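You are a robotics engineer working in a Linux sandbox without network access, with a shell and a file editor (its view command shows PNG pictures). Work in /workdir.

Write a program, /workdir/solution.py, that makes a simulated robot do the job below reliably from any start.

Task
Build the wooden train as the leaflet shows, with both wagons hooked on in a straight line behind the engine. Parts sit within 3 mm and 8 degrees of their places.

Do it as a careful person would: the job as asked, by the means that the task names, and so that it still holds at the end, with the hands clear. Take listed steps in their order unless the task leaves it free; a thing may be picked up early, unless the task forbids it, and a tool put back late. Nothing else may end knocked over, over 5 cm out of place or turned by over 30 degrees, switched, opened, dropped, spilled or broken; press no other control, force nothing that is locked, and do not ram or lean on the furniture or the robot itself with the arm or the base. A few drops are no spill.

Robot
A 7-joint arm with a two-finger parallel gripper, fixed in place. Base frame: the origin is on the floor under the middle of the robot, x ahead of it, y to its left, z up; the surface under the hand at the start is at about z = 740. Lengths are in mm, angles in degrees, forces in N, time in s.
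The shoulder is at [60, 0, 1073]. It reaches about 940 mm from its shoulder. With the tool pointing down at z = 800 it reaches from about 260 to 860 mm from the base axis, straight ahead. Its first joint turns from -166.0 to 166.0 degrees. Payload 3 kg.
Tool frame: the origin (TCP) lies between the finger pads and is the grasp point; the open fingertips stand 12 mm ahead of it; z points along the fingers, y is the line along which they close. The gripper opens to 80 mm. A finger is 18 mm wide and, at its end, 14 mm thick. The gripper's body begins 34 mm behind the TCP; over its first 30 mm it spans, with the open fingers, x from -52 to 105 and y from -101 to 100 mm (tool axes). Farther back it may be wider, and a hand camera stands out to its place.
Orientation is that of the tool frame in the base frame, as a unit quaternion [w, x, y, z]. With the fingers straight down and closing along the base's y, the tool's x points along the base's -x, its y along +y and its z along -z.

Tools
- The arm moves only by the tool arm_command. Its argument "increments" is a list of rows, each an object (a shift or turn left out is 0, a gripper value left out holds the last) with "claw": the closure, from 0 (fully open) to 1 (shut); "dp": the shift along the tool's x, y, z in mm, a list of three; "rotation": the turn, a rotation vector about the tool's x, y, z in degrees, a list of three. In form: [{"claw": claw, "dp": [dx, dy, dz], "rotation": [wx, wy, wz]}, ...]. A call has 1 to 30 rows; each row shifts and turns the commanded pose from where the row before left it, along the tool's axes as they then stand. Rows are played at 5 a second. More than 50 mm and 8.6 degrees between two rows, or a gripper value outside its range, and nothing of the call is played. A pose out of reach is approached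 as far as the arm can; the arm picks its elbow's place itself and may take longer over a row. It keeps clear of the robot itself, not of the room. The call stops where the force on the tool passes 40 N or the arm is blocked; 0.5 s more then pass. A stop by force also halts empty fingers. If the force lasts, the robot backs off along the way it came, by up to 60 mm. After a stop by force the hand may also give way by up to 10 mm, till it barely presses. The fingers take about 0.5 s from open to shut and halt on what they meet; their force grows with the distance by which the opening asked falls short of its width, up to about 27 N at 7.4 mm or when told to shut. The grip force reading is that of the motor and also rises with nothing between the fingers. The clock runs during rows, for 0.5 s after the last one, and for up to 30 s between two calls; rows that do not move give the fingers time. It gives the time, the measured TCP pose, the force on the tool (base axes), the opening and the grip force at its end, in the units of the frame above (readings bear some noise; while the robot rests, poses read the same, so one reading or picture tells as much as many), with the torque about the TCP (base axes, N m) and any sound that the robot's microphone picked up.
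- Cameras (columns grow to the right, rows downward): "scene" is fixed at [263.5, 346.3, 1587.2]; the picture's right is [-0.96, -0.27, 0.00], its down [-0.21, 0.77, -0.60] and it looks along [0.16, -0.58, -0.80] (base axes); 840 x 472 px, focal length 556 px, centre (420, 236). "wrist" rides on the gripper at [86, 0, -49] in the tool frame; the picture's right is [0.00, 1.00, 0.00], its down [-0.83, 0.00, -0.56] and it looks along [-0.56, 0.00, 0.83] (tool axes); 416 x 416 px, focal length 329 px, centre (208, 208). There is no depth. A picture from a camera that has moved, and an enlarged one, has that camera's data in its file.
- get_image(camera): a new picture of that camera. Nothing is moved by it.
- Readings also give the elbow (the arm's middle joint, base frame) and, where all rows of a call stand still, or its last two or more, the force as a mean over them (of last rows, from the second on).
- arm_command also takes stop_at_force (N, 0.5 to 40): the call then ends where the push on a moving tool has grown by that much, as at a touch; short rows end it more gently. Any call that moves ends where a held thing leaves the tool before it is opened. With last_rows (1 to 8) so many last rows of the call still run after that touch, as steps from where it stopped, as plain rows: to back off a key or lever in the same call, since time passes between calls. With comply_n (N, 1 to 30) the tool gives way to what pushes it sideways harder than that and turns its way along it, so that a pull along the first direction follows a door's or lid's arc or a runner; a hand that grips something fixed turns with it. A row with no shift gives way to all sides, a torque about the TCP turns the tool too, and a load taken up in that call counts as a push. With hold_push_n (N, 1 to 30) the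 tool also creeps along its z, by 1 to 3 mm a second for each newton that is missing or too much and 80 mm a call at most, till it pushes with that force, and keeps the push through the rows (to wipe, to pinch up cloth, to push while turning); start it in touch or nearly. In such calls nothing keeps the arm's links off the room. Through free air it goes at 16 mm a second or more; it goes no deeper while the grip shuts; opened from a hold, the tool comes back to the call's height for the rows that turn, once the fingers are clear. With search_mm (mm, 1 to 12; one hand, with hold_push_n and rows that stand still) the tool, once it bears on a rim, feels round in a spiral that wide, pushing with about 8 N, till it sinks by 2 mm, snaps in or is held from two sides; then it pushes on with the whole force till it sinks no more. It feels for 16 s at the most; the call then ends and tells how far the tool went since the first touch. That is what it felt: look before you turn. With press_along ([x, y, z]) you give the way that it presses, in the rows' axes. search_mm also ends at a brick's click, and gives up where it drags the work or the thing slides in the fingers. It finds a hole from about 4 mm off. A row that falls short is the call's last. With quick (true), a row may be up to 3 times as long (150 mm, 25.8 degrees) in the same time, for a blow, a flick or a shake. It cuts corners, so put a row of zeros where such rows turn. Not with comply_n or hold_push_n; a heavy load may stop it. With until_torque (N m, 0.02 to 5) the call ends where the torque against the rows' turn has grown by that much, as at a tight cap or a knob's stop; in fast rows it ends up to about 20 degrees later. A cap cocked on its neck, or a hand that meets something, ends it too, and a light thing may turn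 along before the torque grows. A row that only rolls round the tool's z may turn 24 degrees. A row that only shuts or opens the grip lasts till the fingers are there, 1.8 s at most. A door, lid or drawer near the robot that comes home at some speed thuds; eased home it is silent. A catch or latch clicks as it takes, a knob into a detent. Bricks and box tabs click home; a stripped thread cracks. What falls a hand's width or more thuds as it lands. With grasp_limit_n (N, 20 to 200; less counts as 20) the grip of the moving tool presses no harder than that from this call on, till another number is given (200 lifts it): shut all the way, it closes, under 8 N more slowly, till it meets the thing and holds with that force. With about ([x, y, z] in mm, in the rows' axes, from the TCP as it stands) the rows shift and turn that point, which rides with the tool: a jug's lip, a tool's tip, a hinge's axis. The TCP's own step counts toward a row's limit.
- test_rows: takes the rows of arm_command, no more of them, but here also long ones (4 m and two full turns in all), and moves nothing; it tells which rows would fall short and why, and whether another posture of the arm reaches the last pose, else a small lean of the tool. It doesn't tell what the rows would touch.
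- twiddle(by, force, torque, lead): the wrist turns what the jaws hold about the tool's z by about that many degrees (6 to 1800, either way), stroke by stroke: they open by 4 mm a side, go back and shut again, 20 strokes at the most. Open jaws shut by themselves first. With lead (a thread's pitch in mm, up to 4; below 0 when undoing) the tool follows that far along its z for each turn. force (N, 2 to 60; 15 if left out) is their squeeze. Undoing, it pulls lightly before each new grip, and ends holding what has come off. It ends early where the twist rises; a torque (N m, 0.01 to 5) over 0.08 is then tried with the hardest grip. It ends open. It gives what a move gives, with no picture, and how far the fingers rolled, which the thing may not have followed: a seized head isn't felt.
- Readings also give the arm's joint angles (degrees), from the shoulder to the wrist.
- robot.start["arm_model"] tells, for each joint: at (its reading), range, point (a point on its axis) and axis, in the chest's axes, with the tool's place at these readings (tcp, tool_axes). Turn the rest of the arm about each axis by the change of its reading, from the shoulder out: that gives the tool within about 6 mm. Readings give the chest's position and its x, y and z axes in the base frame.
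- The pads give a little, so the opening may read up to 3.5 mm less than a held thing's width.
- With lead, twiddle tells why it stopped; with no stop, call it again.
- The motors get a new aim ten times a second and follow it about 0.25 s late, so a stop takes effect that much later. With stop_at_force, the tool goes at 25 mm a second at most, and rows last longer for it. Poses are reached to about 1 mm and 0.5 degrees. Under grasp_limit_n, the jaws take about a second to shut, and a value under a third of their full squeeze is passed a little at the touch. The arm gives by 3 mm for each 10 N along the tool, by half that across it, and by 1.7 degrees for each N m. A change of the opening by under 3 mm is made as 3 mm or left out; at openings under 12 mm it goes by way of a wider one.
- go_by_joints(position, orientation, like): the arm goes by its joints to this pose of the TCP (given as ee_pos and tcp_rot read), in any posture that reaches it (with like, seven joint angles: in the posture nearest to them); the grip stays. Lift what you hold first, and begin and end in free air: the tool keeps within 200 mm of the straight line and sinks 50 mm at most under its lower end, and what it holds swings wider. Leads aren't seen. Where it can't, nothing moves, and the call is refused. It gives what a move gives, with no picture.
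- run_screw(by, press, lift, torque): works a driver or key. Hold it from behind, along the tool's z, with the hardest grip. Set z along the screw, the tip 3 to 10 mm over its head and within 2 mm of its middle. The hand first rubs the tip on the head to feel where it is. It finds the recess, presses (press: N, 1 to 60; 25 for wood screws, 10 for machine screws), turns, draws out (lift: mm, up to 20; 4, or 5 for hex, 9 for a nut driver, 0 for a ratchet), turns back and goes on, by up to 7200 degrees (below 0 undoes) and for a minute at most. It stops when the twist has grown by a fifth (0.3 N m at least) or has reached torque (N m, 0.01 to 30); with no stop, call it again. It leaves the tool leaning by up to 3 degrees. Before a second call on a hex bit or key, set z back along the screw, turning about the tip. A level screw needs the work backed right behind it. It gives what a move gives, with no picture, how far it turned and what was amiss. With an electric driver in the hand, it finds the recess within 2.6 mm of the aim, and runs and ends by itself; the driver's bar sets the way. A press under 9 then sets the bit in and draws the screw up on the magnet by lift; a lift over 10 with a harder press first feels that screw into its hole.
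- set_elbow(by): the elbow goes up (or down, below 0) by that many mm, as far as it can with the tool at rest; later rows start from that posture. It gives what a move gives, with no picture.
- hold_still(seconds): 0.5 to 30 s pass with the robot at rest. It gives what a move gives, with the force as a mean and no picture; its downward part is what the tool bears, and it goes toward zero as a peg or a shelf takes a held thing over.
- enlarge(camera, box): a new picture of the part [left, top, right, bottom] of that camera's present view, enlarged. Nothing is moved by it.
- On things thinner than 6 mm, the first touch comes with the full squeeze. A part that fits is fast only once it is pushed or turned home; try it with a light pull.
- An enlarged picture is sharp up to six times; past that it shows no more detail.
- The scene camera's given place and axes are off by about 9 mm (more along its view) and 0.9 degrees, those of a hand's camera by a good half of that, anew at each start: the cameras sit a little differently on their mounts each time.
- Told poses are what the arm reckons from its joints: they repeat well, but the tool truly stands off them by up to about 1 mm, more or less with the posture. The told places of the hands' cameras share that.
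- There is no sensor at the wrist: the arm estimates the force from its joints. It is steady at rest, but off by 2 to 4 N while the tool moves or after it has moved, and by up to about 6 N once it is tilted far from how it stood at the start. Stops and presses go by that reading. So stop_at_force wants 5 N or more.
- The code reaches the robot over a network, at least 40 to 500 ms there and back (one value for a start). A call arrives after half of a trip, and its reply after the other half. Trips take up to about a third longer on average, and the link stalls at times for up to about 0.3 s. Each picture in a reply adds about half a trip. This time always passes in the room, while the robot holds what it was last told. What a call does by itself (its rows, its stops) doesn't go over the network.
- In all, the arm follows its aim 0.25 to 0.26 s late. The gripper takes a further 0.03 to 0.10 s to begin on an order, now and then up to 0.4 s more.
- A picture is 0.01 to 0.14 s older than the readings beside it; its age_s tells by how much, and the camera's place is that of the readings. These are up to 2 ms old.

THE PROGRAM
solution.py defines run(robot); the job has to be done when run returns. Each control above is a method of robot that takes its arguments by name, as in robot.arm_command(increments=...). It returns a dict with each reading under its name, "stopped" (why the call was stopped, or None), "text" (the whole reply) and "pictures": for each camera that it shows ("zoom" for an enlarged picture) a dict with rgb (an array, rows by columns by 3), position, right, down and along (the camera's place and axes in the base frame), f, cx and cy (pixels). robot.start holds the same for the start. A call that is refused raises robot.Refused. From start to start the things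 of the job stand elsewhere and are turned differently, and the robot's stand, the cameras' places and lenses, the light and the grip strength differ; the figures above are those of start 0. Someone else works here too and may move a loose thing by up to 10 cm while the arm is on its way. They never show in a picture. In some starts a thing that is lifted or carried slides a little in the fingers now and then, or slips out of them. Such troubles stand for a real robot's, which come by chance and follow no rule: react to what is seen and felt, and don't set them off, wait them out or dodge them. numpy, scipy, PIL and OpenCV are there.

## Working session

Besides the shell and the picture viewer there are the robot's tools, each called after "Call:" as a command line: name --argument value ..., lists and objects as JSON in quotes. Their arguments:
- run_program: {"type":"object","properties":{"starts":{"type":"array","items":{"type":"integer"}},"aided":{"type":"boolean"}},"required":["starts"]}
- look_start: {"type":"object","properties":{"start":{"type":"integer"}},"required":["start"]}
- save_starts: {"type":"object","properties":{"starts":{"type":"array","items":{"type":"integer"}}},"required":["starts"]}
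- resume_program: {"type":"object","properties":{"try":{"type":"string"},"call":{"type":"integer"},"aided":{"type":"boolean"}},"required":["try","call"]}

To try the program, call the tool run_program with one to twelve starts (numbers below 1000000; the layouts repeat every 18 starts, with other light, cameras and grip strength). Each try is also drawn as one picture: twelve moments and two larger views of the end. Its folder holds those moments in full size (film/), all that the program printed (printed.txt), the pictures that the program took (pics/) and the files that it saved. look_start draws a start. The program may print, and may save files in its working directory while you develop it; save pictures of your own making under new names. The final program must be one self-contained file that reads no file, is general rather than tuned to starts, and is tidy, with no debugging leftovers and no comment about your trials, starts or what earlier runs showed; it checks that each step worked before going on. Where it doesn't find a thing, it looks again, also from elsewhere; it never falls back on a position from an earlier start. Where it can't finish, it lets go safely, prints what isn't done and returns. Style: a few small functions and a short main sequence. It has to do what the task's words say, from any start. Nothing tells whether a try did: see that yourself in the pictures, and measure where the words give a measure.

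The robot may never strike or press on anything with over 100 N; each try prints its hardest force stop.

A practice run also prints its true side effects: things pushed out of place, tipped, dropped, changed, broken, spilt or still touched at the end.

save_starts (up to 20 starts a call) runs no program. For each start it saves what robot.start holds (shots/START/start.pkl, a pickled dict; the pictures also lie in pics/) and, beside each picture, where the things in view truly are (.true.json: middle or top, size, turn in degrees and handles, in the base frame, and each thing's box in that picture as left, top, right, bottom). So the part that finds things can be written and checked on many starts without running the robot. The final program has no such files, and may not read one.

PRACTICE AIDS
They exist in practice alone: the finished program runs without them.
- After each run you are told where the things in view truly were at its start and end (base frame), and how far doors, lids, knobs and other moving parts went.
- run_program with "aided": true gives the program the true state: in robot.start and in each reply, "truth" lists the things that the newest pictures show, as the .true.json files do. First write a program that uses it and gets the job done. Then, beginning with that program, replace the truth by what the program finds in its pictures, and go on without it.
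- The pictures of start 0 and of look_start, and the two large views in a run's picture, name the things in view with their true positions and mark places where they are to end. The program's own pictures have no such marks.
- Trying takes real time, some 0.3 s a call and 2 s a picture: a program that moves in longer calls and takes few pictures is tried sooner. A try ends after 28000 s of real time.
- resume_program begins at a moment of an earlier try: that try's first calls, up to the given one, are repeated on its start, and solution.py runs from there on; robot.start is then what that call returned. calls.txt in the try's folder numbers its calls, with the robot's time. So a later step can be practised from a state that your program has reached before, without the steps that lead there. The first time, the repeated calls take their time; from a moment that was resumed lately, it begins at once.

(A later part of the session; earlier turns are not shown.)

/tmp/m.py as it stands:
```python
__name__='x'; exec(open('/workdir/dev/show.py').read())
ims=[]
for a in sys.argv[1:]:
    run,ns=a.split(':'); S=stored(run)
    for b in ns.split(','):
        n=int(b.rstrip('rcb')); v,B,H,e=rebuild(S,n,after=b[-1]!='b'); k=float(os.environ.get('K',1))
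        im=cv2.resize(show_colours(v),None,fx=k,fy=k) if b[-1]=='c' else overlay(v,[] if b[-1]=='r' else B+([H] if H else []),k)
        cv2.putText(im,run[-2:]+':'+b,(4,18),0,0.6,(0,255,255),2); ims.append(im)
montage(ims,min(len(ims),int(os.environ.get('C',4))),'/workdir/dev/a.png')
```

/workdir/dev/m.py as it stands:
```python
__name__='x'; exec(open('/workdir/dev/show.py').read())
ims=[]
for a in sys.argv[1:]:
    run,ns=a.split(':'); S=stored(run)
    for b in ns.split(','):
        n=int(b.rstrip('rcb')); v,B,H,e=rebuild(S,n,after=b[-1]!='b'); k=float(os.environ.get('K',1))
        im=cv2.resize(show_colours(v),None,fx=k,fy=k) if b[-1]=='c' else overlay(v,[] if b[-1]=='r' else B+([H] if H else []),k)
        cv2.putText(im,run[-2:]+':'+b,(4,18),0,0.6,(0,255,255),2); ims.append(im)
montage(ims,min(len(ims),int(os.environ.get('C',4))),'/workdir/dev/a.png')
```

```bash
cd /workdir && K=1 C=4 python dev/m.py 083_start91:168r,169r 083_start90:118r,119r,123,124,125,126,127,158,164,165 && cat src/60_eyes.py
```

```text
# ---------------------------------------------------------------- keeping track of things

class Hand:
    """The arm with its camera and what it holds, moving among the things of a layout."""

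    def __init__(self, robot):
        self.arm, self.layout = Arm(robot), Layout()
        self.sample = robot.start['pictures']['wrist']
        self.mount = inv(self.arm.tool) @ View(self.sample).told
        self.correction, self.tint = np.eye(4), None
        self.held, self.anchor, self.unsure = None, None, False
        overview = View(robot.start['pictures']['scene'])
        self.middle = polar(overview.ground(overview.centre))[0]

    @property
    def hold(self):
        """The held thing's pose in the tool frame."""
        return inv(self.held.grasp.tool)

    def view(self, picture, width):
        view = View(picture, self.correction, tint=self.tint)
        view.tool = view.told @ inv(self.mount)
        view.cover = [(hand_shape(round(width)), view.tool)]
        if self.held:
            self.measure_hold(view)
            view.cover.append(self.held.body)
        return view

    def look(self):
        return self.view(self.arm.picture(), self.arm.width)

    def take(self, thing, grasp):
        """Shut the fingers on a thing."""
        self.arm.jaws(0)
        width = self.arm.width
        if not 4 < width < grasp.width + 6:
            self.arm.jaws(grasp.opening)
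            raise Trouble(f'the fingers missed the {thing.name}')
        self.held, self.anchor, self.unsure = thing, inv(self.arm.tool) @ thing.pose, False
        self.anchor[1, 3] = inv(grasp.tool)[1, 3] + grasp.aside
        width = grasp.width if width > grasp.width - 5 else width
        thing.grasp, thing.perched = Grasp(inv(self.anchor), width, play=grasp.play), False

    @property
    def dropped(self):
        return self.held and self.arm.width < 0.6 * self.held.grasp.width

    def measure_hold(self, view):
        """Measure how the held thing sits in the fingers: as it was taken, unless it has slid."""
        held, blockers = self.held, self.layout.bodies()
        if self.dropped:
            raise Trouble(f'the {held.name} has left the fingers')
        held.pose = view.tool @ self.hold
        shown, bare = (visible_edges(*held.body, view, bodies)[1] for bodies in (blockers, []))
        if shown < (0.6 if held.shape.radius > 30 else 0.9) * bare:
            return
        axes = spin(z=heading(spin(z=-90) @ view.tool @ spin(z=90)))

        def attempt(x, z, tilt, twirl, spread):
            start = view.tool @ spin(y=tilt) @ self.anchor @ spin(z=twirl)
            T, support, _ = fit(held.shape, shift(*axes[:3, :3] @ (x, 0, z)) @ start, [view],
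                                blockers, spread, axes, (4, 3, 2, 1.5, 1, 0.7, 0.7))
            return support - 0.002 * norm((x, z, tilt, twirl), 1), T

        support, T = attempt(0, 0, 0, 0, (0.1, 1, 0.5, 0.3, 0.3, 1))
        moved = max(differ(view.tool @ self.anchor, T)) > 2
        if support < 0.7 or moved:
            twirls = (0, 8, -8, 16, -16, 24, -24) if held.grasp.width < 12 else (0,)
            starts = product((0, 6, -6), (0, -6, -12), (0, 10, -10), twirls)
            slid, there = max((attempt(*start, (0.3, 1, 3, 0.5, 4, len(twirls) ** 0.7))
                               for start in starts), key=lambda entry: entry[0])
            if slid > 0.5 and (slid > support + 0.08 or moved):
                support, T, self.anchor = slid, there, inv(view.tool) @ there
        self.unsure = support < 0.5
        if not self.unsure:
            held.pose, held.grasp.tool = T, inv(T) @ view.tool

    def let_go(self):
        self.arm.jaws(self.held.grasp.opening)
        self.held.grasp = self.held = None

    def boxes(self):
        """The hand and what it holds."""
        boxes = hand_boxes(max(self.arm.width, self.arm.opening))
        return np.vstack([boxes, bounds(self.held.shape, self.hold)]) if self.held else boxes

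    def fits(self, T, least):
        clear = room(cloud(self.layout.bodies()), T, self.boxes(), least).min() >= least
        return clear and np.isfinite(strain(T))

    def check(self, stopped):
        if stopped:
            raise Trouble(f'the arm stopped: {stopped}')

    def travel(self, T):
        way = route(self.arm.aim, T, cloud(self.layout.bodies()), self.boxes())
        self.check(self.arm.follow(way, rest=1))
        if self.arm.adrift or abs(self.arm.reply['joint angles'][2]) > 25:
            self.check(self.arm.jump(T))

    def close_in(self, T):
        """Go to a pose near by: straight if that is free, else across first and then down."""
        start, level = self.arm.aim, raised(T, self.arm.aim[2, 3] - T[2, 3])
        direct = line(start, T, 25)
        free = level[2, 3] < T[2, 3] + 30 or all(self.fits(step, 5) for step in direct[:-2])
        way = direct if free else line(start, level) + line(level, T, 25)
        self.check(self.arm.follow(way, rest=1))

    def rise(self, height):
        """Go straight up till the hand and what it holds are that high above the table."""
        start = self.arm.aim
        end = aloft(start, start[2, 3] + TABLE + height - lowest(start, self.boxes()))
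        if end[2, 3] > start[2, 3] + 5:
            self.check(self.arm.move(end, 20))

    def viewpoint(self, point, distance, roll, lean):
        """The tool pose, leaning about the fingers' line, from which the camera sees a point:
        in the middle of its picture, or in a corner that the held thing leaves free."""
        T = hand_pose(*polar(point), point[2], roll) @ spin(y=lean)
        ray = np.array((0.4, -0.4, 1.2) if self.held else (0, 0, 1))
        return T @ shift(*-apply(self.mount, distance * ray))

    def sight(self, thing, T):
        """The share of a thing's edges that the camera would see with the tool at T."""
        view = View(self.sample, cover=[(hand_shape(round(self.arm.width)), T)])
        view.pose = T @ self.mount @ self.correction
        view.cover += [(self.held.shape, T @ self.hold)] if self.held else []
        return visible_edges(*thing.body, view, self.layout.bodies(thing))[1]

    def vantage(self, thing, T):
        """A free tool pose not far over T from which a thing shows well."""
        forward, toward = (unit(v * (1, 1, 0)) for v in (-T[:3, 0], thing.pose[:3, 3] - T[:3, 3]))
        offsets = [35 * forward, 0 * forward, 70 * forward] + [d * toward for d in (60, 110, 160)]
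        offsets += [130 * toward + aside * np.cross(UP, toward) for aside in (-80, 80)]
        stands = [raised(shift(*offset) @ T, rise) for rise in (65, 110) for offset in offsets]
        merits = [min(self.sight(thing, stand), 0.6) - differ(stand, T)[0] / 1500 - 0.002 * i
                  if self.fits(stand, 15) else -9 for i, stand in enumerate(stands)]
        return stands[np.argmax(merits)]

    def look_at(self, point, count, stands):
        """Views of a point from the first few free ones of the stands (roll, lean, distance)."""
        views = []
        for roll, lean, distance in stands:
            T = self.viewpoint(point, distance, roll, lean)
            if len(views) < count and lowest(T, self.boxes()) > TABLE + 100 and self.fits(T, 25):
                with suppress(NoWay):
                    self.travel(T)
                    views.append(self.look())
        return views

    def locate(self, thing, views):
        """Measure where a thing is, near to where it was."""
        blockers = self.layout.bodies(thing)
        if thing.perched:
            score, T = presence(thing, thing.pose, views, blockers, (1, 1, 0.5, 1, 1, 1))
        else:
            score, T = standing(thing, views, blockers)
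        if score is not None and score < 0.52:
            self.layout.lose(thing)
            raise Trouble(f'the {thing.name} is not where it was')
        thing.pose = T

    def glimpse(self, thing, view):
        """Refine the pose of a thing of which only a corner shows."""
        T, support, _ = fit(*thing.body, [view], self.layout.bodies(thing), flat(1, 0.3),
                            reaches=(3, 2, 1.5, 1))
        if support > 0.7:
            thing.pose = T

    def watch(self, view):
        """See that no loose thing has come to stand near the hand. Black may be a shadow."""
        layout = self.layout
        colours = {thing.kind.colour for thing in layout.things if thing.loose} - {'black'}
        for place in strangers(view, colours, layout.bodies()) if colours else ():
            if (norm(place[:2] - view.tool[:2, 3]) < 170 and layout.outside(place[None, :2])[0] < 0
                    and norm(cloud(layout.fixtures)[:, :2] - place[:2], axis=1).min() > 25):
                raise Trouble('something is in the way')

    def seats(self, carrier):
        """For each part of a vehicle: the part, its seat, and the bodies that may hide it."""
        bodies = self.layout.bodies(carrier) + [(carrier.kind.shape, carrier.pose)]
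        return [(part, carrier.pose @ seat,
                 bodies + [(p.shape, carrier.pose @ s) for p, s in carrier.load if p is not part])
                for part, seat in carrier.load]

    def in_order(self, carrier, view):
        """Does the view leave no doubt about those parts of a vehicle that it shows?"""
        scores = [at_home(part, seat, [view], others) for part, seat, others in self.seats(carrier)]
        return all(score is None or score > 0.6 for score in scores)

    def inspect(self, carrier):
        """Measure a vehicle from several sides, and see that its parts sit in their seats."""
        side = heading(carrier.pose) - polar(carrier.pose[:3, 3])[0] + 90
        rolls = sorted(((side + turn + 135) % 360 - 135 for turn in (0, 180, 50, 230, -50, 130)),
                       key=lambda roll: abs(np.sin(np.radians(roll - side))))
        views = self.look_at(apply(carrier.pose, (0, 0, 50)), 3,
                             [(roll, lean, 210) for lean in (0, 25) for roll in rolls])
        self.locate(carrier, views or [self.look()])
        self.layout.unchecked.remove(carrier)
        for part, seat, others in self.seats(carrier):
            T = whereabouts(part, seat, views, others)
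            if T is not seat:
                print(f'Trouble: the {part.name} is not in its seat.')
                self.layout.detach(part, carrier)
                if T is not None:
                    self.layout.found(part, T, perched=True)
        for step in self.layout.kinks():
            wagon = self.layout.placed[step]
            if not wagon.load:
                self.layout.placed.pop(step).loose = True
                raise Trouble(f'the {wagon.name} is out of line')

    def lean(self, part, seat, blockers):
        """A part's lean toward its seat's y and its pose, measured in an enlarged picture."""
        view, middle = View(self.sample), apply(seat, part.shape.centre + 5 * UP)
        view.pose = self.arm.tool @ self.mount @ self.correction
        half = int(27 * view.scale(middle))
        at = view.project(middle).clip(half, view.size - half).astype(int)
        picture = self.arm.enlargement(np.r_[at - half, at + half].tolist())
        view = View(picture, self.correction, [(hand_shape(round(self.arm.width)), self.arm.tool)])
        fits = [fit(part.shape, T, [view], blockers, (1, 1, 0.3, 10, 0.3, 0.1), seat,
                    (2.5, 2, 1.5, 1, 0.7, 0.5, 0.4, 0.3)) for T in rocked(part, seat)]
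        T, support, _ = max(fits, key=lambda entry: entry[1])
        if support < 0.3 or not seated(part, T, seat):
            self.layout.doubt(*self.layout.named('engine'))
            raise Trouble(f'the {part.name} does not show in its seat')
        return -twist(inv(seat) @ T)[3], T

    def sweep(self, span):
        """Pictures of the table from high up, in two arcs round the base."""
        side, pictures = (1 if polar(self.arm.aim[:3, 3])[0] < self.middle else -1), []
        for radius, lean, step, way in ((400, -30, 25, side), (620, -14, 15, -side)):
            for azimuth in np.linspace(-span, span, 1 + round(2 * span / step)):
                T = hand_pose(self.middle + way * azimuth, radius, 1060, 0, lean)
                if self.arm.aim[2, 3] < 1000:
                    self.travel(T)
                else:
                    self.check(self.arm.jump(T))
                pictures.append((self.arm.picture(), self.arm.width))
        if self.tint is None:
            self.tint = commonest_tint([picture for picture, _ in pictures])
        return [self.view(*entry) for entry in pictures]

    def calibrate(self, engine, survey):
        """Look at the engine from all sides to learn where the camera truly sits on the hand."""
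        fixtures, views, poses = self.layout.fixtures, [], []
        for stand in ((-80, 0, 200), (-20, 25, 260), (40, 0, 160), (100, -15, 220), (170, 15, 200),
                      (0, -10, 170), (70, 25, 200), (-60, 20, 170), (20, 15, 200), (130, 25, 240)):
            for view in self.look_at(apply(engine.pose, (0, 0, 40)), len(views) < 5, [stand]):
                rough = [T for T in guesses(engine, np.eye(4), view, open_pixels(view, fixtures))
                         if max(differ(T, engine.pose)) < 30]
                fits = [fit(engine.shape, T, [view], [], (5, 5, 3, 1, 1, 4), reaches=ROUGH)
                        for T in rough + [engine.pose]]
                T, support, _ = max(fits, key=lambda entry: entry[1])
                if support > 0.7:
                    views, poses = views + [view], poses + [T]
        if len(views) < 3:
            raise Trouble('the engine does not show from close by')
        T, correction, miss = reconcile(engine.shape, poses, views)
        if miss > 4:
            raise Trouble('the views of the engine disagree')
        engine.pose, self.correction = calibrate(engine.shape, T, correction, views, fixtures)
        for view in survey:
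            view.pose = view.told @ self.correction
        return views

    def spot(self, thing, views, rests, hints=()):
        """Note where a missing thing is, if the views show it."""
        found = find(thing, views, self.layout.bodies(), rests, hints)
        if found and found[0][0] > 0.55:
            self.layout.found(thing, found[0][1])
        return thing not in self.layout.missing

    def close_up(self, thing, place):
        stands = [(roll, lean, 170 + thing.shape.radius + back)
                  for back, lean, roll in product((0, 100), (5, 25, -15), (0, 90, -80, 170))]
        return self.look_at(place, 3, stands) or [self.look()]

    def search(self, thing, views):
        """Look from close by at the places where the views seem to show a missing thing."""
        rests = thing.kind.rests
        leads = [T for score, T in find(thing, views, self.layout.bodies(), rests) if score > 0.45]
        for _ in range(2):
            if leads:
                place = apply(leads[0], thing.shape.centre)
                if self.spot(thing, self.close_up(thing, place), rests, leads[:1]):
                    return
                leads = [T for T in leads if norm(apply(T, thing.shape.centre) - place) > 40]

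    def search_anyhow(self, thing, views):
        """Look for a missing part that lies on other things, or in an unusual way."""
        layout, blockers = self.layout, self.layout.bodies()
        places = np.vstack([cloud([t.body for t in layout.things if not t.grasp]) + 11 * UP,
                            np.insert(layout.grid(-60), 2, TABLE + 20, 1)])
        peak = colour_peak(thing.kind.colour, places, views, blockers)
        near = np.vstack([places[norm(places - peak, axis=1) < 40], peak])
        fits = list(askew(thing, near, self.close_up(thing, peak), blockers))
        if fits:
            layout.found(thing, max(fits, key=lambda entry: entry[0])[1], perched=True)

    def survey(self, span):
        """Find the leaflet and the parts."""
        self.layout = layout = Layout()
        views = self.sweep(span)
        layout.fixtures.append((leaflet(), find_leaflet(leaflet(), views)))
        if not self.spot(layout.missing[0], views, [np.eye(4)]):
            raise Trouble('cannot find the engine')
        views += self.calibrate(layout.things[0], views)
        stand = find_leaflet(leaflet(), views)
        layout.fixtures[-1] = leaflet(5), stand
        for thing in list(layout.missing):
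            self.spot(thing, views, [np.eye(4)])
        corners = apply(stand, [(0, -210, 0), (0, 210, 0)])
        points = np.vstack([cloud([thing.body for thing in layout.things]), corners])
        layout.area = ConvexHull(points[:, :2])

    def review(self, point):
        """Look round a point, and then farther afield, till every part is accounted for.

        A long search is left for when the hand is empty.
        """
        layout, views = self.layout, []
        for span in (0, 45, 75):
            views += self.sweep(span) if span else self.look_at(point, 3, (
                (0, 15, 340), (70, 20, 340), (-70, 20, 340), (0, 0, 340), (140, 30, 340)))
            for thing in [t for t in layout.things if t is not self.held]:
                blockers = layout.bodies(thing)
                frees = [open_pixels(view, blockers) for view in views]
                score, shown = likeness(thing.kind.colour, *thing.body, views, frees, blockers)
                if thing.perched or shown > 0.5 and score < 0.55:
                    layout.lose(thing)
            for thing in list(layout.missing):
                self.search(thing, views)
            for thing in [t for t in layout.lacking if span and not t.load]:
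                self.search_anyhow(thing, views)
            if not layout.lacking or span and self.held:
                return
        raise Trouble(f'cannot find: {", ".join(thing.name for thing in layout.lacking)}')
```

View /workdir/dev/a.png

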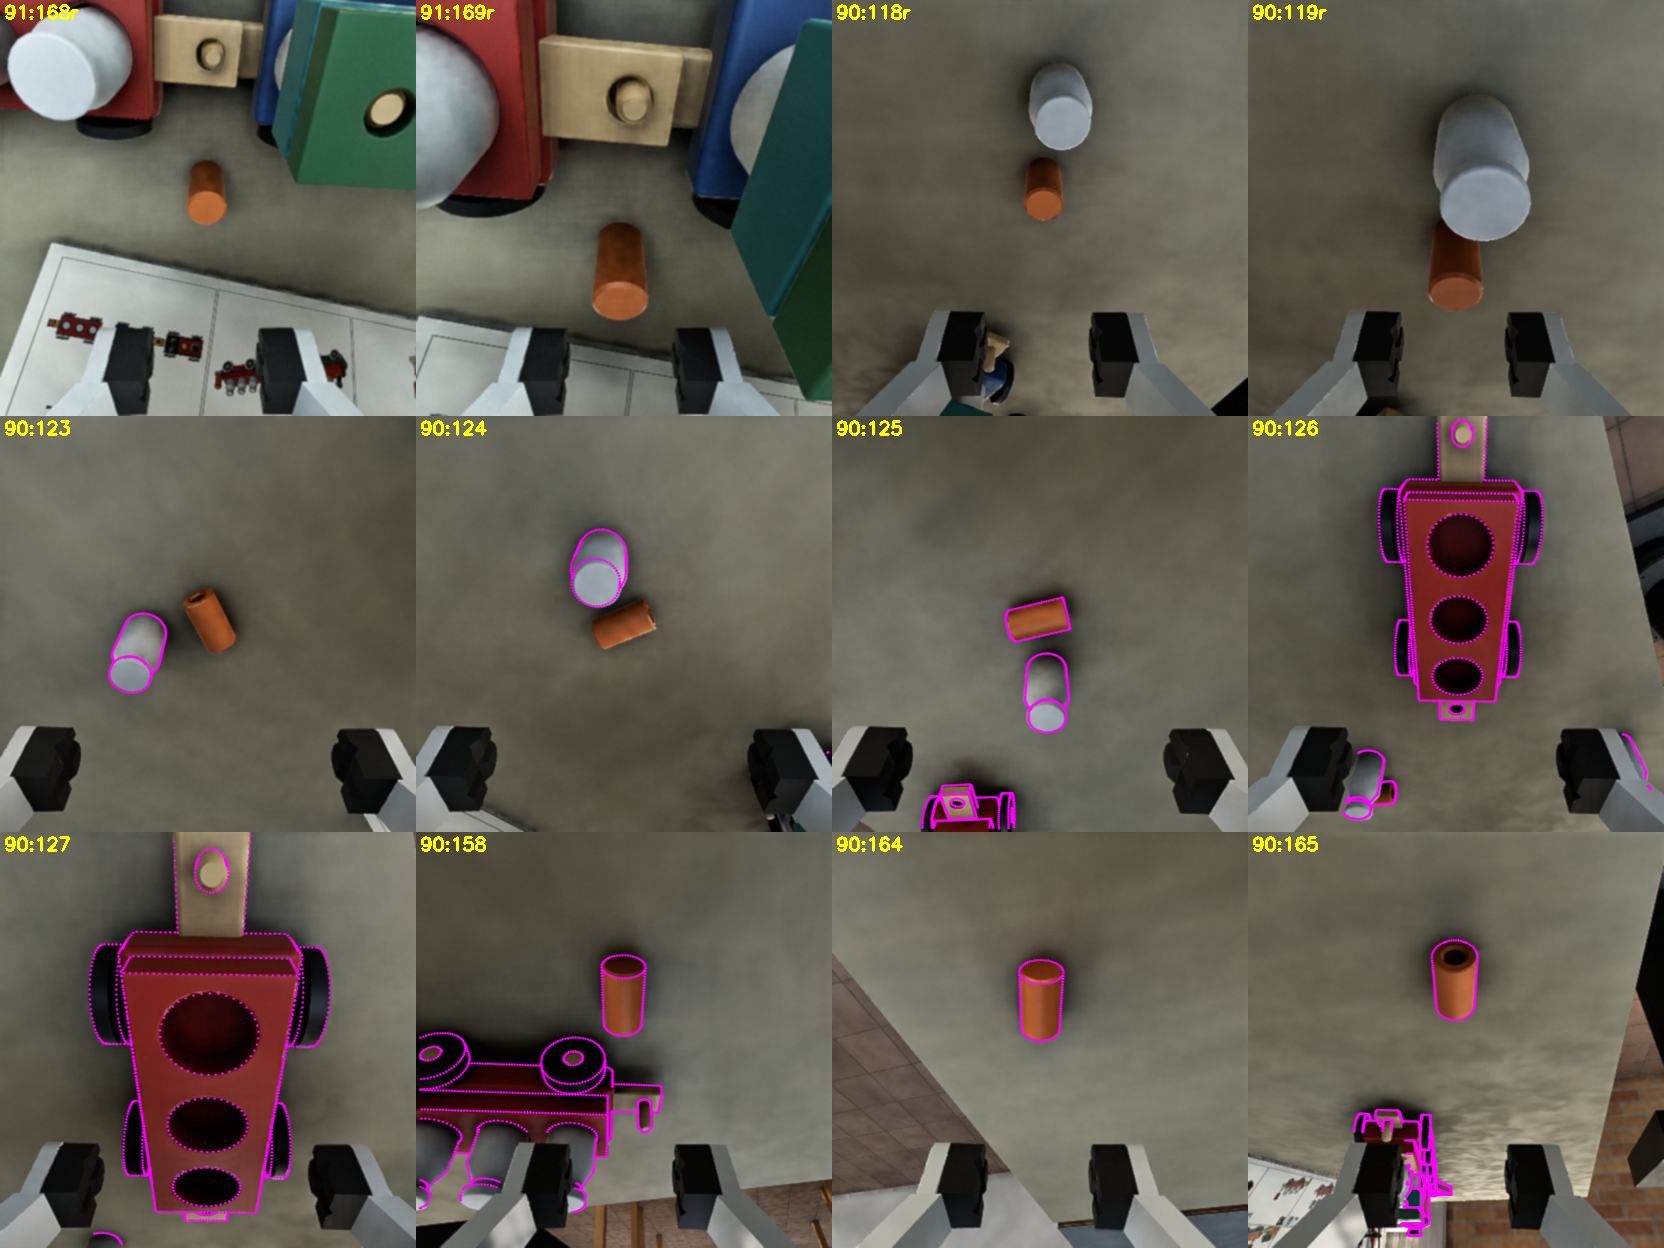

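```bash
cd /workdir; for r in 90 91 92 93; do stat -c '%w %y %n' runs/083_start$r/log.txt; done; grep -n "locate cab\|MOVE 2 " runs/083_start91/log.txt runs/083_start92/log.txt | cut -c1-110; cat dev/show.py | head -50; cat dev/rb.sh
```

```text
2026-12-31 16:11:54.937808779 +0000 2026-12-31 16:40:18.897871057 +0000 runs/083_start90/log.txt
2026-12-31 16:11:53.261808718 +0000 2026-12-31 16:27:31.145842997 +0000 runs/083_start91/log.txt
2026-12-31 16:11:54.197808752 +0000 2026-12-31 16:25:41.529838990 +0000 runs/083_start92/log.txt
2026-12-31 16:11:54.077808747 +0000 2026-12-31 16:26:46.298939787 +0000 runs/083_start93/log.txt
runs/083_start91/log.txt:54:[58 t110]   locate cab v[25] [-0.4, 0.4, 0.1, -0.0, 0.0, 1.2] sup/ov [(0.99, 0.98)
runs/083_start91/log.txt:56:[60 t112]   locate cab v[25, 26] [0.1, -0.1, -0.2, -0.1, -0.1, 0.1] sup/ov [(0.97,
runs/083_start91/log.txt:74:[73 t134] MOVE 2 roof seat cost 10 grip [0.0, 0.0, 14.0] 54 p13 a0 from [26.0, 375
runs/083_start92/log.txt:56:[60 t112]   locate cab v[27] [0.5, 2.0, 0.1, 0.0, 0.0, -0.3] sup/ov [(1.0, 0.97)] 
runs/083_start92/log.txt:59:[62 t114]   locate cab v[27, 28] [0.1, -0.2, 0.3, -0.0, -0.1, -0.0] sup/ov [(0.93,
runs/083_start92/log.txt:77:[75 t134] MOVE 2 roof seat cost 14 grip [0.0, 0.0, 14.0] 54 p13 a0 from [66.0, 346
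# show.py RUN n1 n2 ... : overlays of stored views (model as it was at the NEXT stored view)
exec(open('/workdir/dev/load.py').read())
K=catalogue(); LEAF=leaflet()
def stored(run): return pickle.load(open(f'/workdir/runs/{run}/views.pkl','rb'))
def rebuild(S,n,after=True):
    e=S[n-1]; nx=S[min(n,len(S)-1)] if after else e
    v=View(dict(e['cam'],rgb=cv2.imdecode(e['rgb'],-1)),nx['D'],tint=nx['tint']); v.tool=v.told@inv(e['mount']); v.cover=[(hand_shape(round(e['width'])),v.tool)]
    B=[]
    for name,T,load in nx['things']:
        if name==e['held'] and (name!='churn' or norm(T[:3,3]-v.tool[:3,3])<120): continue
        B+=[(K[name].shape,T)]+[(K[p].shape,T@s) for p,s in load]
    H=(K[e['held']].shape,v.tool@(nx['hold'] if nx['held']==e['held'] else e['hold'])) if e['held'] else None
    return v,B,H,e
if __name__=='__main__' and len(sys.argv)>2:
    S=stored(sys.argv[1]); ims=[]; k=float(os.environ.get('K',1))
    for a in sys.argv[2:]:
        n=int(a.rstrip('rc')); v,B,H,e=rebuild(S,n)
        im=cv2.resize(show_colours(v),None,fx=k,fy=k) if a[-1]=='c' else overlay(v,[] if a[-1]=='r' else B+([H] if H else []),k)
        cv2.putText(im,a,(4,18),0,0.6,(0,255,255),2); ims.append(im)
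    montage(ims,min(len(ims),int(os.environ.get('C',4))),'/workdir/dev/a.png')
#!/bin/sh
# rb.sh RUN:CALL,RUN:CALL [short]
cd /workdir; (cat src/*.py dev/tail.py; echo "RUNS,SHORT='$1','$2'"; cat dev/resume_tail.py) > solution.py; python3 -m py_compile solution.py
```

```bash
cd /workdir && cat src/50_plan.py
```

```text
# ---------------------------------------------------------------- room and reach

Move = namedtuple('Move', 'cost thing grasp start goal')
NO_MOVE = Move(np.inf, None, None, None, None)


class Thing:
    """A part or vehicle; `load` lists (part, seat) of what it bears, `grasp` how it is held.

    It is `loose` till it is in its place, and `perched` if it stands askew above that place.
    """

    def __init__(self, name, kind, T=None):
        self.name, self.kind, self.shape, self.pose = name, kind, kind.shape, T
        self.load, self.grasp, self.loose = [], None, bool(kind.grips) and name != 'engine'
        self.perched = False

    @property
    def body(self):
        return self.shape, self.pose

    def bear(self, load):
        self.load = load
        self.shape = self.kind.shape.joined([(part.shape, seat) for part, seat in load])


def cloud(bodies):
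    return np.vstack([apply(T, shape.skin) for shape, T in bodies]).astype(np.float32)


def gaps(points, T, boxes, enough=25.0):
    """For boxes given in the frame T, the distance (up to `enough`) to the nearest point."""
    found = np.full(len(boxes), float(enough))
    for i, (low, high) in enumerate(boxes):
        middle, half = apply(T, (low + high) / 2), (high - low) / 2
        extent = np.abs(T[:3, :3]) @ (half + enough)
        near = points[points[:, 2] > middle[2] - extent[2]]
        near = near[np.abs(near[:, 0] - middle[0]) < extent[0]]
        near = near[np.abs(near[:, 1] - middle[1]) < extent[1]]
        found[i] = (np.abs((near - middle) @ T[:3, :3]) - half).max(1).min(initial=enough)
    return found


def lowest(T, boxes):
    """The height of the boxes' lowest corner."""
    return min(apply(T, boxes.mean(1))[:, 2] - np.ptp(boxes, axis=1) @ np.abs(T[2, :3]) / 2)


def around(points, T, reach=330):
    return points[norm(points[:, :2] - T[:2, 3], axis=1) < reach]


def room(points, T, boxes, enough):
    """Like gaps, for the hand's boxes and the arm's wrist."""
    wrist = apply(inv(T), SHOULDER + posture(T)[1]) + np.array([[[-55] * 3, [55] * 3]])
    return gaps(points, T, np.vstack([boxes, wrist]), enough)


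class Grasp:
    """A way to hold a thing: the tool's pose in the thing's frame, and the jaws' widths.

    The jaws open by `play` more than the width. A hand that stands `aside` slides the thing to
    its middle as it shuts. With a width of 0 the fingers stay shut, and drag the thing by its top.
    """

    def __init__(self, tool, width, cost=0.0, play=13, aside=0.0):
        self.tool, self.width, self.cost = tool @ shift(y=aside), width, cost
        self.play, self.aside = play, aside
        self.opening = min(width + play + 2 * abs(aside), 80) if width else 0
        self.boxes = hand_boxes(self.opening)

    def variants(self, slides):
        """This grasp, and its awkward forms for tight places."""
        sides = (-1, 1) if slides and 30 < self.width < 56 else ()
        return [self, Grasp(self.tool, self.width, self.cost + 55, play=7)] + [
            Grasp(self.tool, self.width, self.cost + 90, 10, side * (35 - self.width / 2))
            for side in sides]

    def bother(self, T, points, leeway=0.0):
        """The cost of using the grasp on the thing at T, among these obstacles."""
        tool = T @ self.tool
        if lowest(tool, self.boxes) < TABLE + 1.5 - leeway:
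            return np.inf
        cost = max(strain(tool, leeway), strain(raised(tool, 60), leeway))
        if np.isfinite(cost):
            free = room(points, tool, self.boxes, 12)
            cost += np.sum(100 / free - 100 / 12) if free.min() > 2 - leeway / 2 else np.inf
        return cost


def upright_grasps(kind):
    for (point, azimuths, width, cost), tilt in product(kind.grips, TILTS):
        for azimuth in azimuths if kind.turn else (0,):
            tool = pose(point, (0, 0, azimuth)) @ spin(y=180 + tilt)
            depth = np.clip((30 - abs(tilt)) / 1.5, -10, 0)
            yield Grasp(tool @ shift(z=depth), width, cost + abs(tilt))


def fallen_grasps(kind, rest):
    """Grasps by which a fallen thing can be raised, and rough ones to get it out of a corner."""
    lying, heights = kind.rests[rest], kind.falls[rest - 1][1]
    for azimuth, width in sorted({(a, grip[2]) for grip in kind.grips for a in grip[1]}):
        if abs(spin(z=azimuth)[:3, 1] @ lying[2, :3]) < 0.05:
            for z, tilt in product(heights, range(-180, 180, 3)):
                tool = pose((0, 0, z), (0, 0, azimuth)) @ spin(y=180 + tilt) @ shift(z=-4)
                lean = between((lying @ tool)[:3, 2], -UP)
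                if lean < 60:
                    yield Grasp(tool, width, (lean + abs(tilt) + z - heights[0]) / 2)
    for azimuth, tilt in product(ACROSS + ALONG if kind.turn else AROUND, (0, 20, -20, 42)):
        low, high = bounds(kind.shape, spin(z=-azimuth) @ lying)[0]
        middle = (*(low + high)[:2] / 2, max(14, high[2] - 22))
        if high[1] - low[1] < 70:
            tool = inv(lying) @ spin(z=azimuth) @ pose(middle, (0, 180 + tilt, 0))
            yield Grasp(tool, high[1] - low[1], 100 + abs(tilt))


@lru_cache(maxsize=None)
def grasps(kind, shape, rest):
    """The ways to hold a thing that lies in a rest, with the hand clear of it and of the table."""
    found, lying = [], kind.rests[rest]
    plain = fallen_grasps(kind, rest) if rest else upright_grasps(kind)
    for grasp in chain(*[grasp.variants(rest == 0 and kind.turn < 360) for grasp in plain]):
        lack = max(0, 2 - lowest(lying @ grasp.tool, grasp.boxes))
        grasp.tool = shift(*lack * lying[2, :3]) @ grasp.tool
        if lack < 4 and gaps(shape.skin, grasp.tool, grasp.boxes, 2).min() > 1.5:
            found.append(grasp)
    return found


@lru_cache(maxsize=None)
def drags(kind, shape, rest):
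    """The ways to set the shut fingers on top of a thing that lies in a rest."""
    found, lying = [], kind.rests[rest]
    body = shape.skin[shape.paint == COLOURS.index(kind.colour)]
    top = inv(lying) @ shift(*apply(lying, body.mean(0))[:2], bounds(shape, lying)[0, 1, 2])
    for tilt, roll in product((0, 12, -12, 24, -24), range(0, 360, 30)):
        tool = top @ spin(z=roll) @ spin(y=180 + tilt) @ shift(-tilt / 5, 0, -12)
        found.append(Grasp(tool, 0, abs(tilt) / 2))
    return found


def alike(kind, T):
    """The turns of a pose about the vertical that make no difference to a thing."""
    angles = range(0, 360, 360 if kind.rest(T) else kind.turn or 15)
    return [pose(T[:3, 3], (0, 0, angle)) @ shift(*-T[:3, 3]) @ T
            for angle in (kind.entry if kind.entry and T[2, 3] > TABLE + 50 else angles)]


def best_move(thing, goal, points):
    """The cheapest way to move a thing to a goal among obstacles; with no goal, to pick it up."""
    kind = thing.kind
    if thing.grasp:
        goals = alike(kind, thing.pose if goal is None else goal)
        costs = [0 if goal is None else thing.grasp.bother(T, points, LEEWAY - 1) for T in goals]
        return Move(min(costs), thing, thing.grasp, thing.pose, goals[np.argmin(costs)])
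    rest, here, best = kind.rest(thing.pose), around(points, thing.pose), NO_MOVE
    start = thing.pose if thing.perched else kind.grounded(thing.pose)
    starts = [start] if kind.turn or rest else [start @ spin(z=turn) for turn in AROUND]
    goals, there = (starts, None) if goal is None else (alike(kind, goal), around(points, goal))
    for grasp in sorted(grasps(kind, thing.shape, rest), key=lambda grasp: grasp.cost):
        if grasp.cost >= best.cost or lowest(goals[0] @ grasp.tool, grasp.boxes) < TABLE:
            continue
        costs = np.array([[grasp.cost + grasp.bother(T, here)] for T in starts])
        if goal is not None and costs.min() < best.cost:
            first, last = ([hand_terms(T @ grasp.tool)[3] for T in Ts] for Ts in (starts, goals))
            costs = costs + [grasp.bother(T, there) for T in goals]
            costs += np.abs(np.subtract.outer(first, last)) / 60
        i, j = np.unravel_index(costs.argmin(), costs.shape)
        if costs[i, j] < best.cost:
            best = Move(costs[i, j], thing, grasp, starts[i], goals[j])
    return best


def seatable(thing, goal, points):
    """Is there any grasp by which a thing can be put at a goal?"""
    ways = product(grasps(thing.kind, thing.shape, 0), alike(thing.kind, goal))
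    return any(np.isfinite(grasp.bother(T, points)) for grasp, T in ways)


def stances(thing):
    """Ways to let go of a thing over the origin, with their costs; upright is best.

    Where the hand can't turn a fallen thing all the way, it may be let go a little short. As a
    last resort, a held thing is put down as it hangs from the upright hand.
    """
    kind, up = thing.kind, thing.pose[2, :3]
    if thing.grasp:
        hanging = spin(y=180) @ inv(thing.grasp.tool)
        yield 500, landed(thing.shape, shift(*-hanging[:3, 3]) @ hanging)
    for rest in kind.rests[:1 if up[2] > 0.9 else None]:
        if rest[2, 2] < -0.2 and rest is not kind.rests[kind.rest(thing.pose)]:
            continue
        axis, cost = np.cross(rest[2, :3], up), 200 * (1 - rest[2, 2]) ** 2
        for share in (0, 0.5, 1) if norm(axis) > 0.4 else (0,):
            leaning = rest @ spin(*-share * (kind.lean if rest[2, 2] > 0.9 else 14) * unit(axis))
            yield cost + 20 * share, landed(thing.shape, leaning)


def turns(kind, stance):
    """The headings worth trying for a thing that is put down in a stance."""
    return range(0, 360 if kind.rest(stance) else max(kind.turn, 1), 45)


def aloft(T, z):
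    """A pose raised to the height z, or as near to it as the arm gets."""
    lack = z - T[2, 3]
    while lack > 0 and np.isinf(strain(raised(T, lack))):
        lack -= 5
    return raised(T, max(lack, 0))


def through(leg, *corners):
    """The poses along legs (lines or arcs) from each corner to the next."""
    return [T for a, b in zip(corners, corners[1:]) if not np.allclose(a, b) for T in leg(a, b)]


def route(start, end, points, boxes):
    """Poses from one place to another: up, round the base at the least clear height, and down."""
    ends = hand_terms(start), hand_terms(end)
    ways = sorted(product((2000, 560, 430), range(0, 331, 30)), key=lambda w: w[1] + 6e4 / w[0])
    for least, (radius, rise) in product((15, 6), ways):
        z = max(start[2, 3], end[2, 3]) + rise
        first, last = aloft(start, z), aloft(end, z)
        inner = [hand_pose(t[0], radius, z, *t[3:]) for t in ends if t[1] > radius]
        level = through(arc, first, *inner, last)
        if z < 1150 and all(np.isfinite(strain(T, LEEWAY))
                            and room(points, T, boxes, least).min() >= least for T in level):
            return through(line, start, first) + level + through(line, last, end) or [end]
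    raise NoWay('no clear way for the hand')


class Layout:
    """Where everything is, and what to move next."""

    def __init__(self):
        self.kinds, self.things, self.area, self.placed = catalogue(), [], None, {}
        self.unchecked = []
        self.missing = [Thing(name, kind) for name, kind in self.kinds.items()
                        for _ in range(max(1, [step[0] for step in STEPS].count(name)))]
        self.fixtures = [(Shape([('white', lathe([(105, 0), (105, 450)]))]), shift(60, 0, TABLE))]

    @property
    def todo(self):
        return [step for step in range(len(STEPS)) if step not in self.placed]

    @property
    def lacking(self):
        """Those of the missing things that the train needs."""
        return [thing for thing in self.missing if thing.kind.grips]

    def attach(self, step, thing, carrier):
        """Note that a step is done, which is yet to be checked."""
        self.placed[step], thing.loose = thing, False
        if thing.kind.turn < 360:
            carrier.bear(carrier.load + [(thing, shift(*STEPS[step][2]))])
            self.things.remove(thing)
        self.doubt(carrier)

    def doubt(self, *vehicles):
        self.unchecked += [vehicle for vehicle in vehicles if vehicle not in self.unchecked]

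    def detach(self, thing, carrier):
        """Note that a part is not in its seat after all."""
        self.placed = {step: part for step, part in self.placed.items() if part is not thing}
        carrier.bear([entry for entry in carrier.load if entry[0] is not thing])
        thing.loose = True
        self.missing.append(thing)

    def named(self, name):
        return [thing for thing in self.things + self.missing if thing.name == name]

    def lose(self, thing):
        """Note that a thing is not where it was thought to be.

        A part that was perched over its seat is taken to have slid in, till a look tells better.
        """
        step = next((step for step in self.todo if STEPS[step][0] == thing.name), None)
        perched, thing.perched = thing.perched and thing.kind.turn < 360, False
        if perched:
            carrier, = self.named(STEPS[step][1])
            if norm(apply(carrier.pose, STEPS[step][2])[:2] - thing.pose[:2, 3]) < 60:
                return self.attach(step, thing, carrier)
        self.things.remove(thing)
        self.missing.append(thing)
        if thing.load:
            self.doubt(thing)

    def found(self, thing, T, perched=False):
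        thing.pose, thing.perched = T, perched
        self.missing.remove(thing)
        self.things.append(thing)

    def bodies(self, *but):
        return self.fixtures + [t.body for t in self.things if t not in but and not t.grasp]

    def seat(self, step):
        """Where the part of a step belongs, as the train stands now."""
        _, carrier, place, _ = STEPS[step]
        if self.named(carrier)[0].loose:
            return self.seat([s[0] for s in STEPS].index(carrier)) @ shift(*place)
        return self.named(carrier)[0].pose @ shift(*place)

    def coming(self, until):
        """The bodies that the train gains before a step."""
        return [(self.kinds[STEPS[step][0]].shape, self.seat(step))
                for step in self.todo if step < until]

    def kinks(self):
        """The steps whose wagons are out of line with the vehicles that they are hooked on to."""
        return [step for step, thing in self.placed.items()
                if thing.kind.turn == 360 and not coupled(thing.pose, self.seat(step))]

    def next_move(self):
        """The move that does the next step, or one that makes room for it; and which it is."""
        step = self.todo[0]
        goal = self.seat(step)
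        part = min(self.named(STEPS[step][0]), key=lambda t: norm(t.pose[:2, 3] - goal[:2, 3]))
        move = best_move(part, goal, cloud(self.bodies(part)))
        for parking in self.preparations(part, step, move.cost):
            if parking.thing:
                return parking, False
        return move._replace(thing=part), True

    def preparations(self, part, step, cost):
        """Moves that are due before a step, or that would make it cost less."""
        goal, loose = self.seat(step), [thing for thing in self.things if thing.loose]
        now, new = self.bodies(*loose), self.coming(step + 1)
        if not self.placed:
            yield self.shunting(*self.named('engine'), now)
        for thing in loose:
            if thing is not part and norm(thing.pose[:2, 3] - goal[:2, 3]) < 250:
                before, after = (best_move(thing, None, cloud(b)).cost for b in (now, now + new))
                covered = gaps(cloud([thing.body]), goal, bounds(part.shape))[0] < 12
                if covered or after > max(40, before + 20):
                    yield self.parking(thing)
                    yield self.dragging(thing)
        fallen = part.kind.rest(part.pose) > 0
        if fallen and (cost > 100 or any(part.kind.rocks)):
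            yield self.parking(part)
        if cost > 50:
            yield self.clearing(part, goal, cost - 30)
        if cost > 80 and seatable(part, goal, cloud(now)):
            parking = NO_MOVE if fallen else self.parking(part)
            yield parking if parking.cost < cost - 20 else NO_MOVE
            yield self.dragging(part) if np.isinf(cost) else NO_MOVE

    def shunting(self, engine, fixed):
        """A small turn of the engine, if the train that is to come needs a wider berth."""
        train = apply(inv(engine.pose), cloud(self.coming(len(STEPS))))
        walls, rest = (cKDTree(cloud(bodies)) for bodies in (self.fixtures, fixed))

        def cost(turn):
            points = apply(engine.pose @ spin(z=turn), train[train[:, 0] > 100])
            berth = min(walls.query(points)[0].min(), rest.query(points)[0].min() + 30)
            return abs(turn) + 2 * max(0, 35 - berth)

        turn = min(range(-12, 13, 4), key=cost)
        goal = engine.pose @ spin(z=turn)
        return best_move(engine, goal, cloud(self.bodies(engine))) if turn else NO_MOVE

    def clearing(self, thing, goal, limit, depth=0):
        """The parking of a loose thing without which a move would cost less than the limit."""
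        others = [t for t in self.things if t.loose and t is not thing]
        move = best_move(thing, goal, cloud(self.bodies(thing, *others)))
        if move.cost >= limit or not others:
            return NO_MOVE
        ends = move.start, move.goal
        other = max(others, key=lambda t: sum(move.grasp.bother(T, cloud([t.body])) for T in ends))
        hand = hand_shape(round(move.grasp.opening), None)
        return self.parking(other, [(hand, T @ move.grasp.tool) for T in ends], depth)

    def outside(self, places):
        """How far places lie outside the area that is known to be table."""
        return (places @ self.area.equations[:, :2].T + self.area.equations[:, 2]).max(1)

    def grid(self, margin):
        """Places all over the known table, that far within its bounds."""
        ranges = [np.arange(low, high, 15) for low, high in
                  zip(self.area.min_bound + min(margin, 0), self.area.max_bound - min(margin, 0))]
        places = np.array(list(product(*ranges)))
        return places[self.outside(places) < -margin]

    def spots(self, thing, reserved):
        """Free places on the table within easy reach, away from the train that is to come and
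        from other reserved bodies; the best first."""
        size = norm(thing.shape.skin[:, :2], axis=1).max()
        grid = self.grid(size)
        reserved = list(reserved) + [t.body for t in self.missing if t.pose is not None]
        clouds = cloud(self.bodies(thing)), cloud(self.coming(len(STEPS)) + reserved)
        others, train = (cKDTree(points[points[:, 2] < TABLE + 100][::3, :2]).query(grid)[0] - size
                         for points in clouds)
        radius, way = norm(grid - SHOULDER[:2], axis=1), norm(grid - thing.pose[:2, 3], axis=1)
        berth = 140 if thing.kind.rest(thing.pose) else 60
        cost = (np.maximum(0, berth - others) + np.maximum(0, 90 - train) / 2 + way / 20
                + np.maximum(0, np.abs(radius - 500) - 140) / 2)
        cost[(others < 15) | (train < 25)] = np.inf
        while np.isfinite(cost.min()):
            best = grid[cost.argmin()]
            cost[norm(grid - best, axis=1) < berth / 2] = np.inf
            yield best

    def dragging(self, thing):
        """A drag along the table that gets a thing away from what it lies against."""
        kind, best = thing.kind, NO_MOVE
        if thing.perched:
            return best
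        start, rest = kind.grounded(thing.pose), kind.rest(thing.pose)
        points = around(cloud(self.bodies(thing)), start, 450)
        tree, edge = cKDTree(points), max(self.outside(start[None, :2, 3])[0], -20) + 5

        def berth(T):
            return min(40, tree.query(apply(T, thing.shape.skin), distance_upper_bound=40)[0].min())

        for turn in range(0, 360, 180 if rest and not kind.turn else 45):
            way = (start @ inv(kind.rests[rest]) @ spin(z=turn))[:3, 0]
            path = [shift(*length * way) @ start for length in range(0, 121, 15)]
            berths = [berth(T) for T in path]
            for grasp in drags(kind, thing.shape, rest):
                bother = 0
                for i, T in enumerate(path):
                    if (bother > best.cost or berths[i] < min(berths[0], 4) - 2
                            or self.outside(T[None, :2, 3])[0] > edge):
                        break
                    bother = max(bother, grasp.cost + grasp.bother(T, points))
                    cost = bother + 5 * i + 4 * (40 - berths[i])
                    if i > 1 and cost < best.cost:
                        best = Move(cost, thing, grasp, start, T)
        return best

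    def sequel(self, thing, goal, points):
        """The cost of what comes after putting a thing down: seating it, or else raising it."""
        parked = Thing(thing.name, thing.kind, thing.kind.grounded(goal))
        if thing.kind.rest(goal) == 0:
            step = max(i for i, s in enumerate(STEPS) if s[0] == thing.name)
            later = cloud(self.bodies(*[t for t in self.things if t.loose]) + self.coming(step))
            return min(300, best_move(parked, self.seat(step), later).cost)
        place = pose((*goal[:2, 3], TABLE), (0, 0, polar(goal[:3, 3])[0]))
        costs = (best_move(parked, place @ spin(z=turn) @ stance, points).cost
                 for _, stance in stances(parked) if 0.3 < stance[2, 2] - parked.pose[2, 2] < 1.3
                 for turn in turns(thing.kind, stance))
        return 300 + next(filter(np.isfinite, costs), 700)

    def parking(self, thing, reserved=(), depth=0):
        """A move to a free place from which the thing can later go to its seat."""
        points, best = cloud(self.bodies(thing)), NO_MOVE
        lifting = best_move(thing, None, points).cost
        if lifting > 90 and depth < 3:
            best = self.clearing(thing, None, lifting - 40, depth + 1)
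        if best.thing or np.isinf(lifting):
            return best
        spots = list(islice(self.spots(thing, reserved), 8))
        choices = [(toll + 12 * rank, pose((*spot, TABLE), (0, 0, polar(spot)[0] + turn)) @ stance)
                   for (toll, stance), (rank, spot) in product(stances(thing), enumerate(spots))
                   for turn in turns(thing.kind, stance)]
        choices.sort(key=lambda choice: choice[0])
        moves = ((toll, best_move(thing, goal, points))
                 for toll, goal in choices if toll + 70 < best.cost)
        for toll, move in islice(((toll, move) for toll, move in moves if move.cost < np.inf), 25):
            cost = toll + move.cost
            cost += self.sequel(thing, move.goal, points) if cost < best.cost else 0
            if cost < best.cost and (cost < 1000 + toll or thing.grasp):
                best = move._replace(cost=cost)
        return best
```

```bash
cd /workdir && K=1 C=4 python dev/m.py 083_start91:25,26,27,28 083_start92:27,28,29,30; grep -n "inspected" runs/083_start91/log.txt | head -3 | cut -c1-100
```

```text
186:[179 t302]   inspected 71 boiler 0.89, cab 0.81, roof 0.84, chimne 0.59
213:[204 t354]   inspected 81 boiler 0.90, cab 0.75, roof 0.83, chimne 0.62, dome 0.84
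243:[229 t427]   inspected 91 boiler 0.88, cab 0.77, roof 0.82, chimne 0.62, dome 0.84
```

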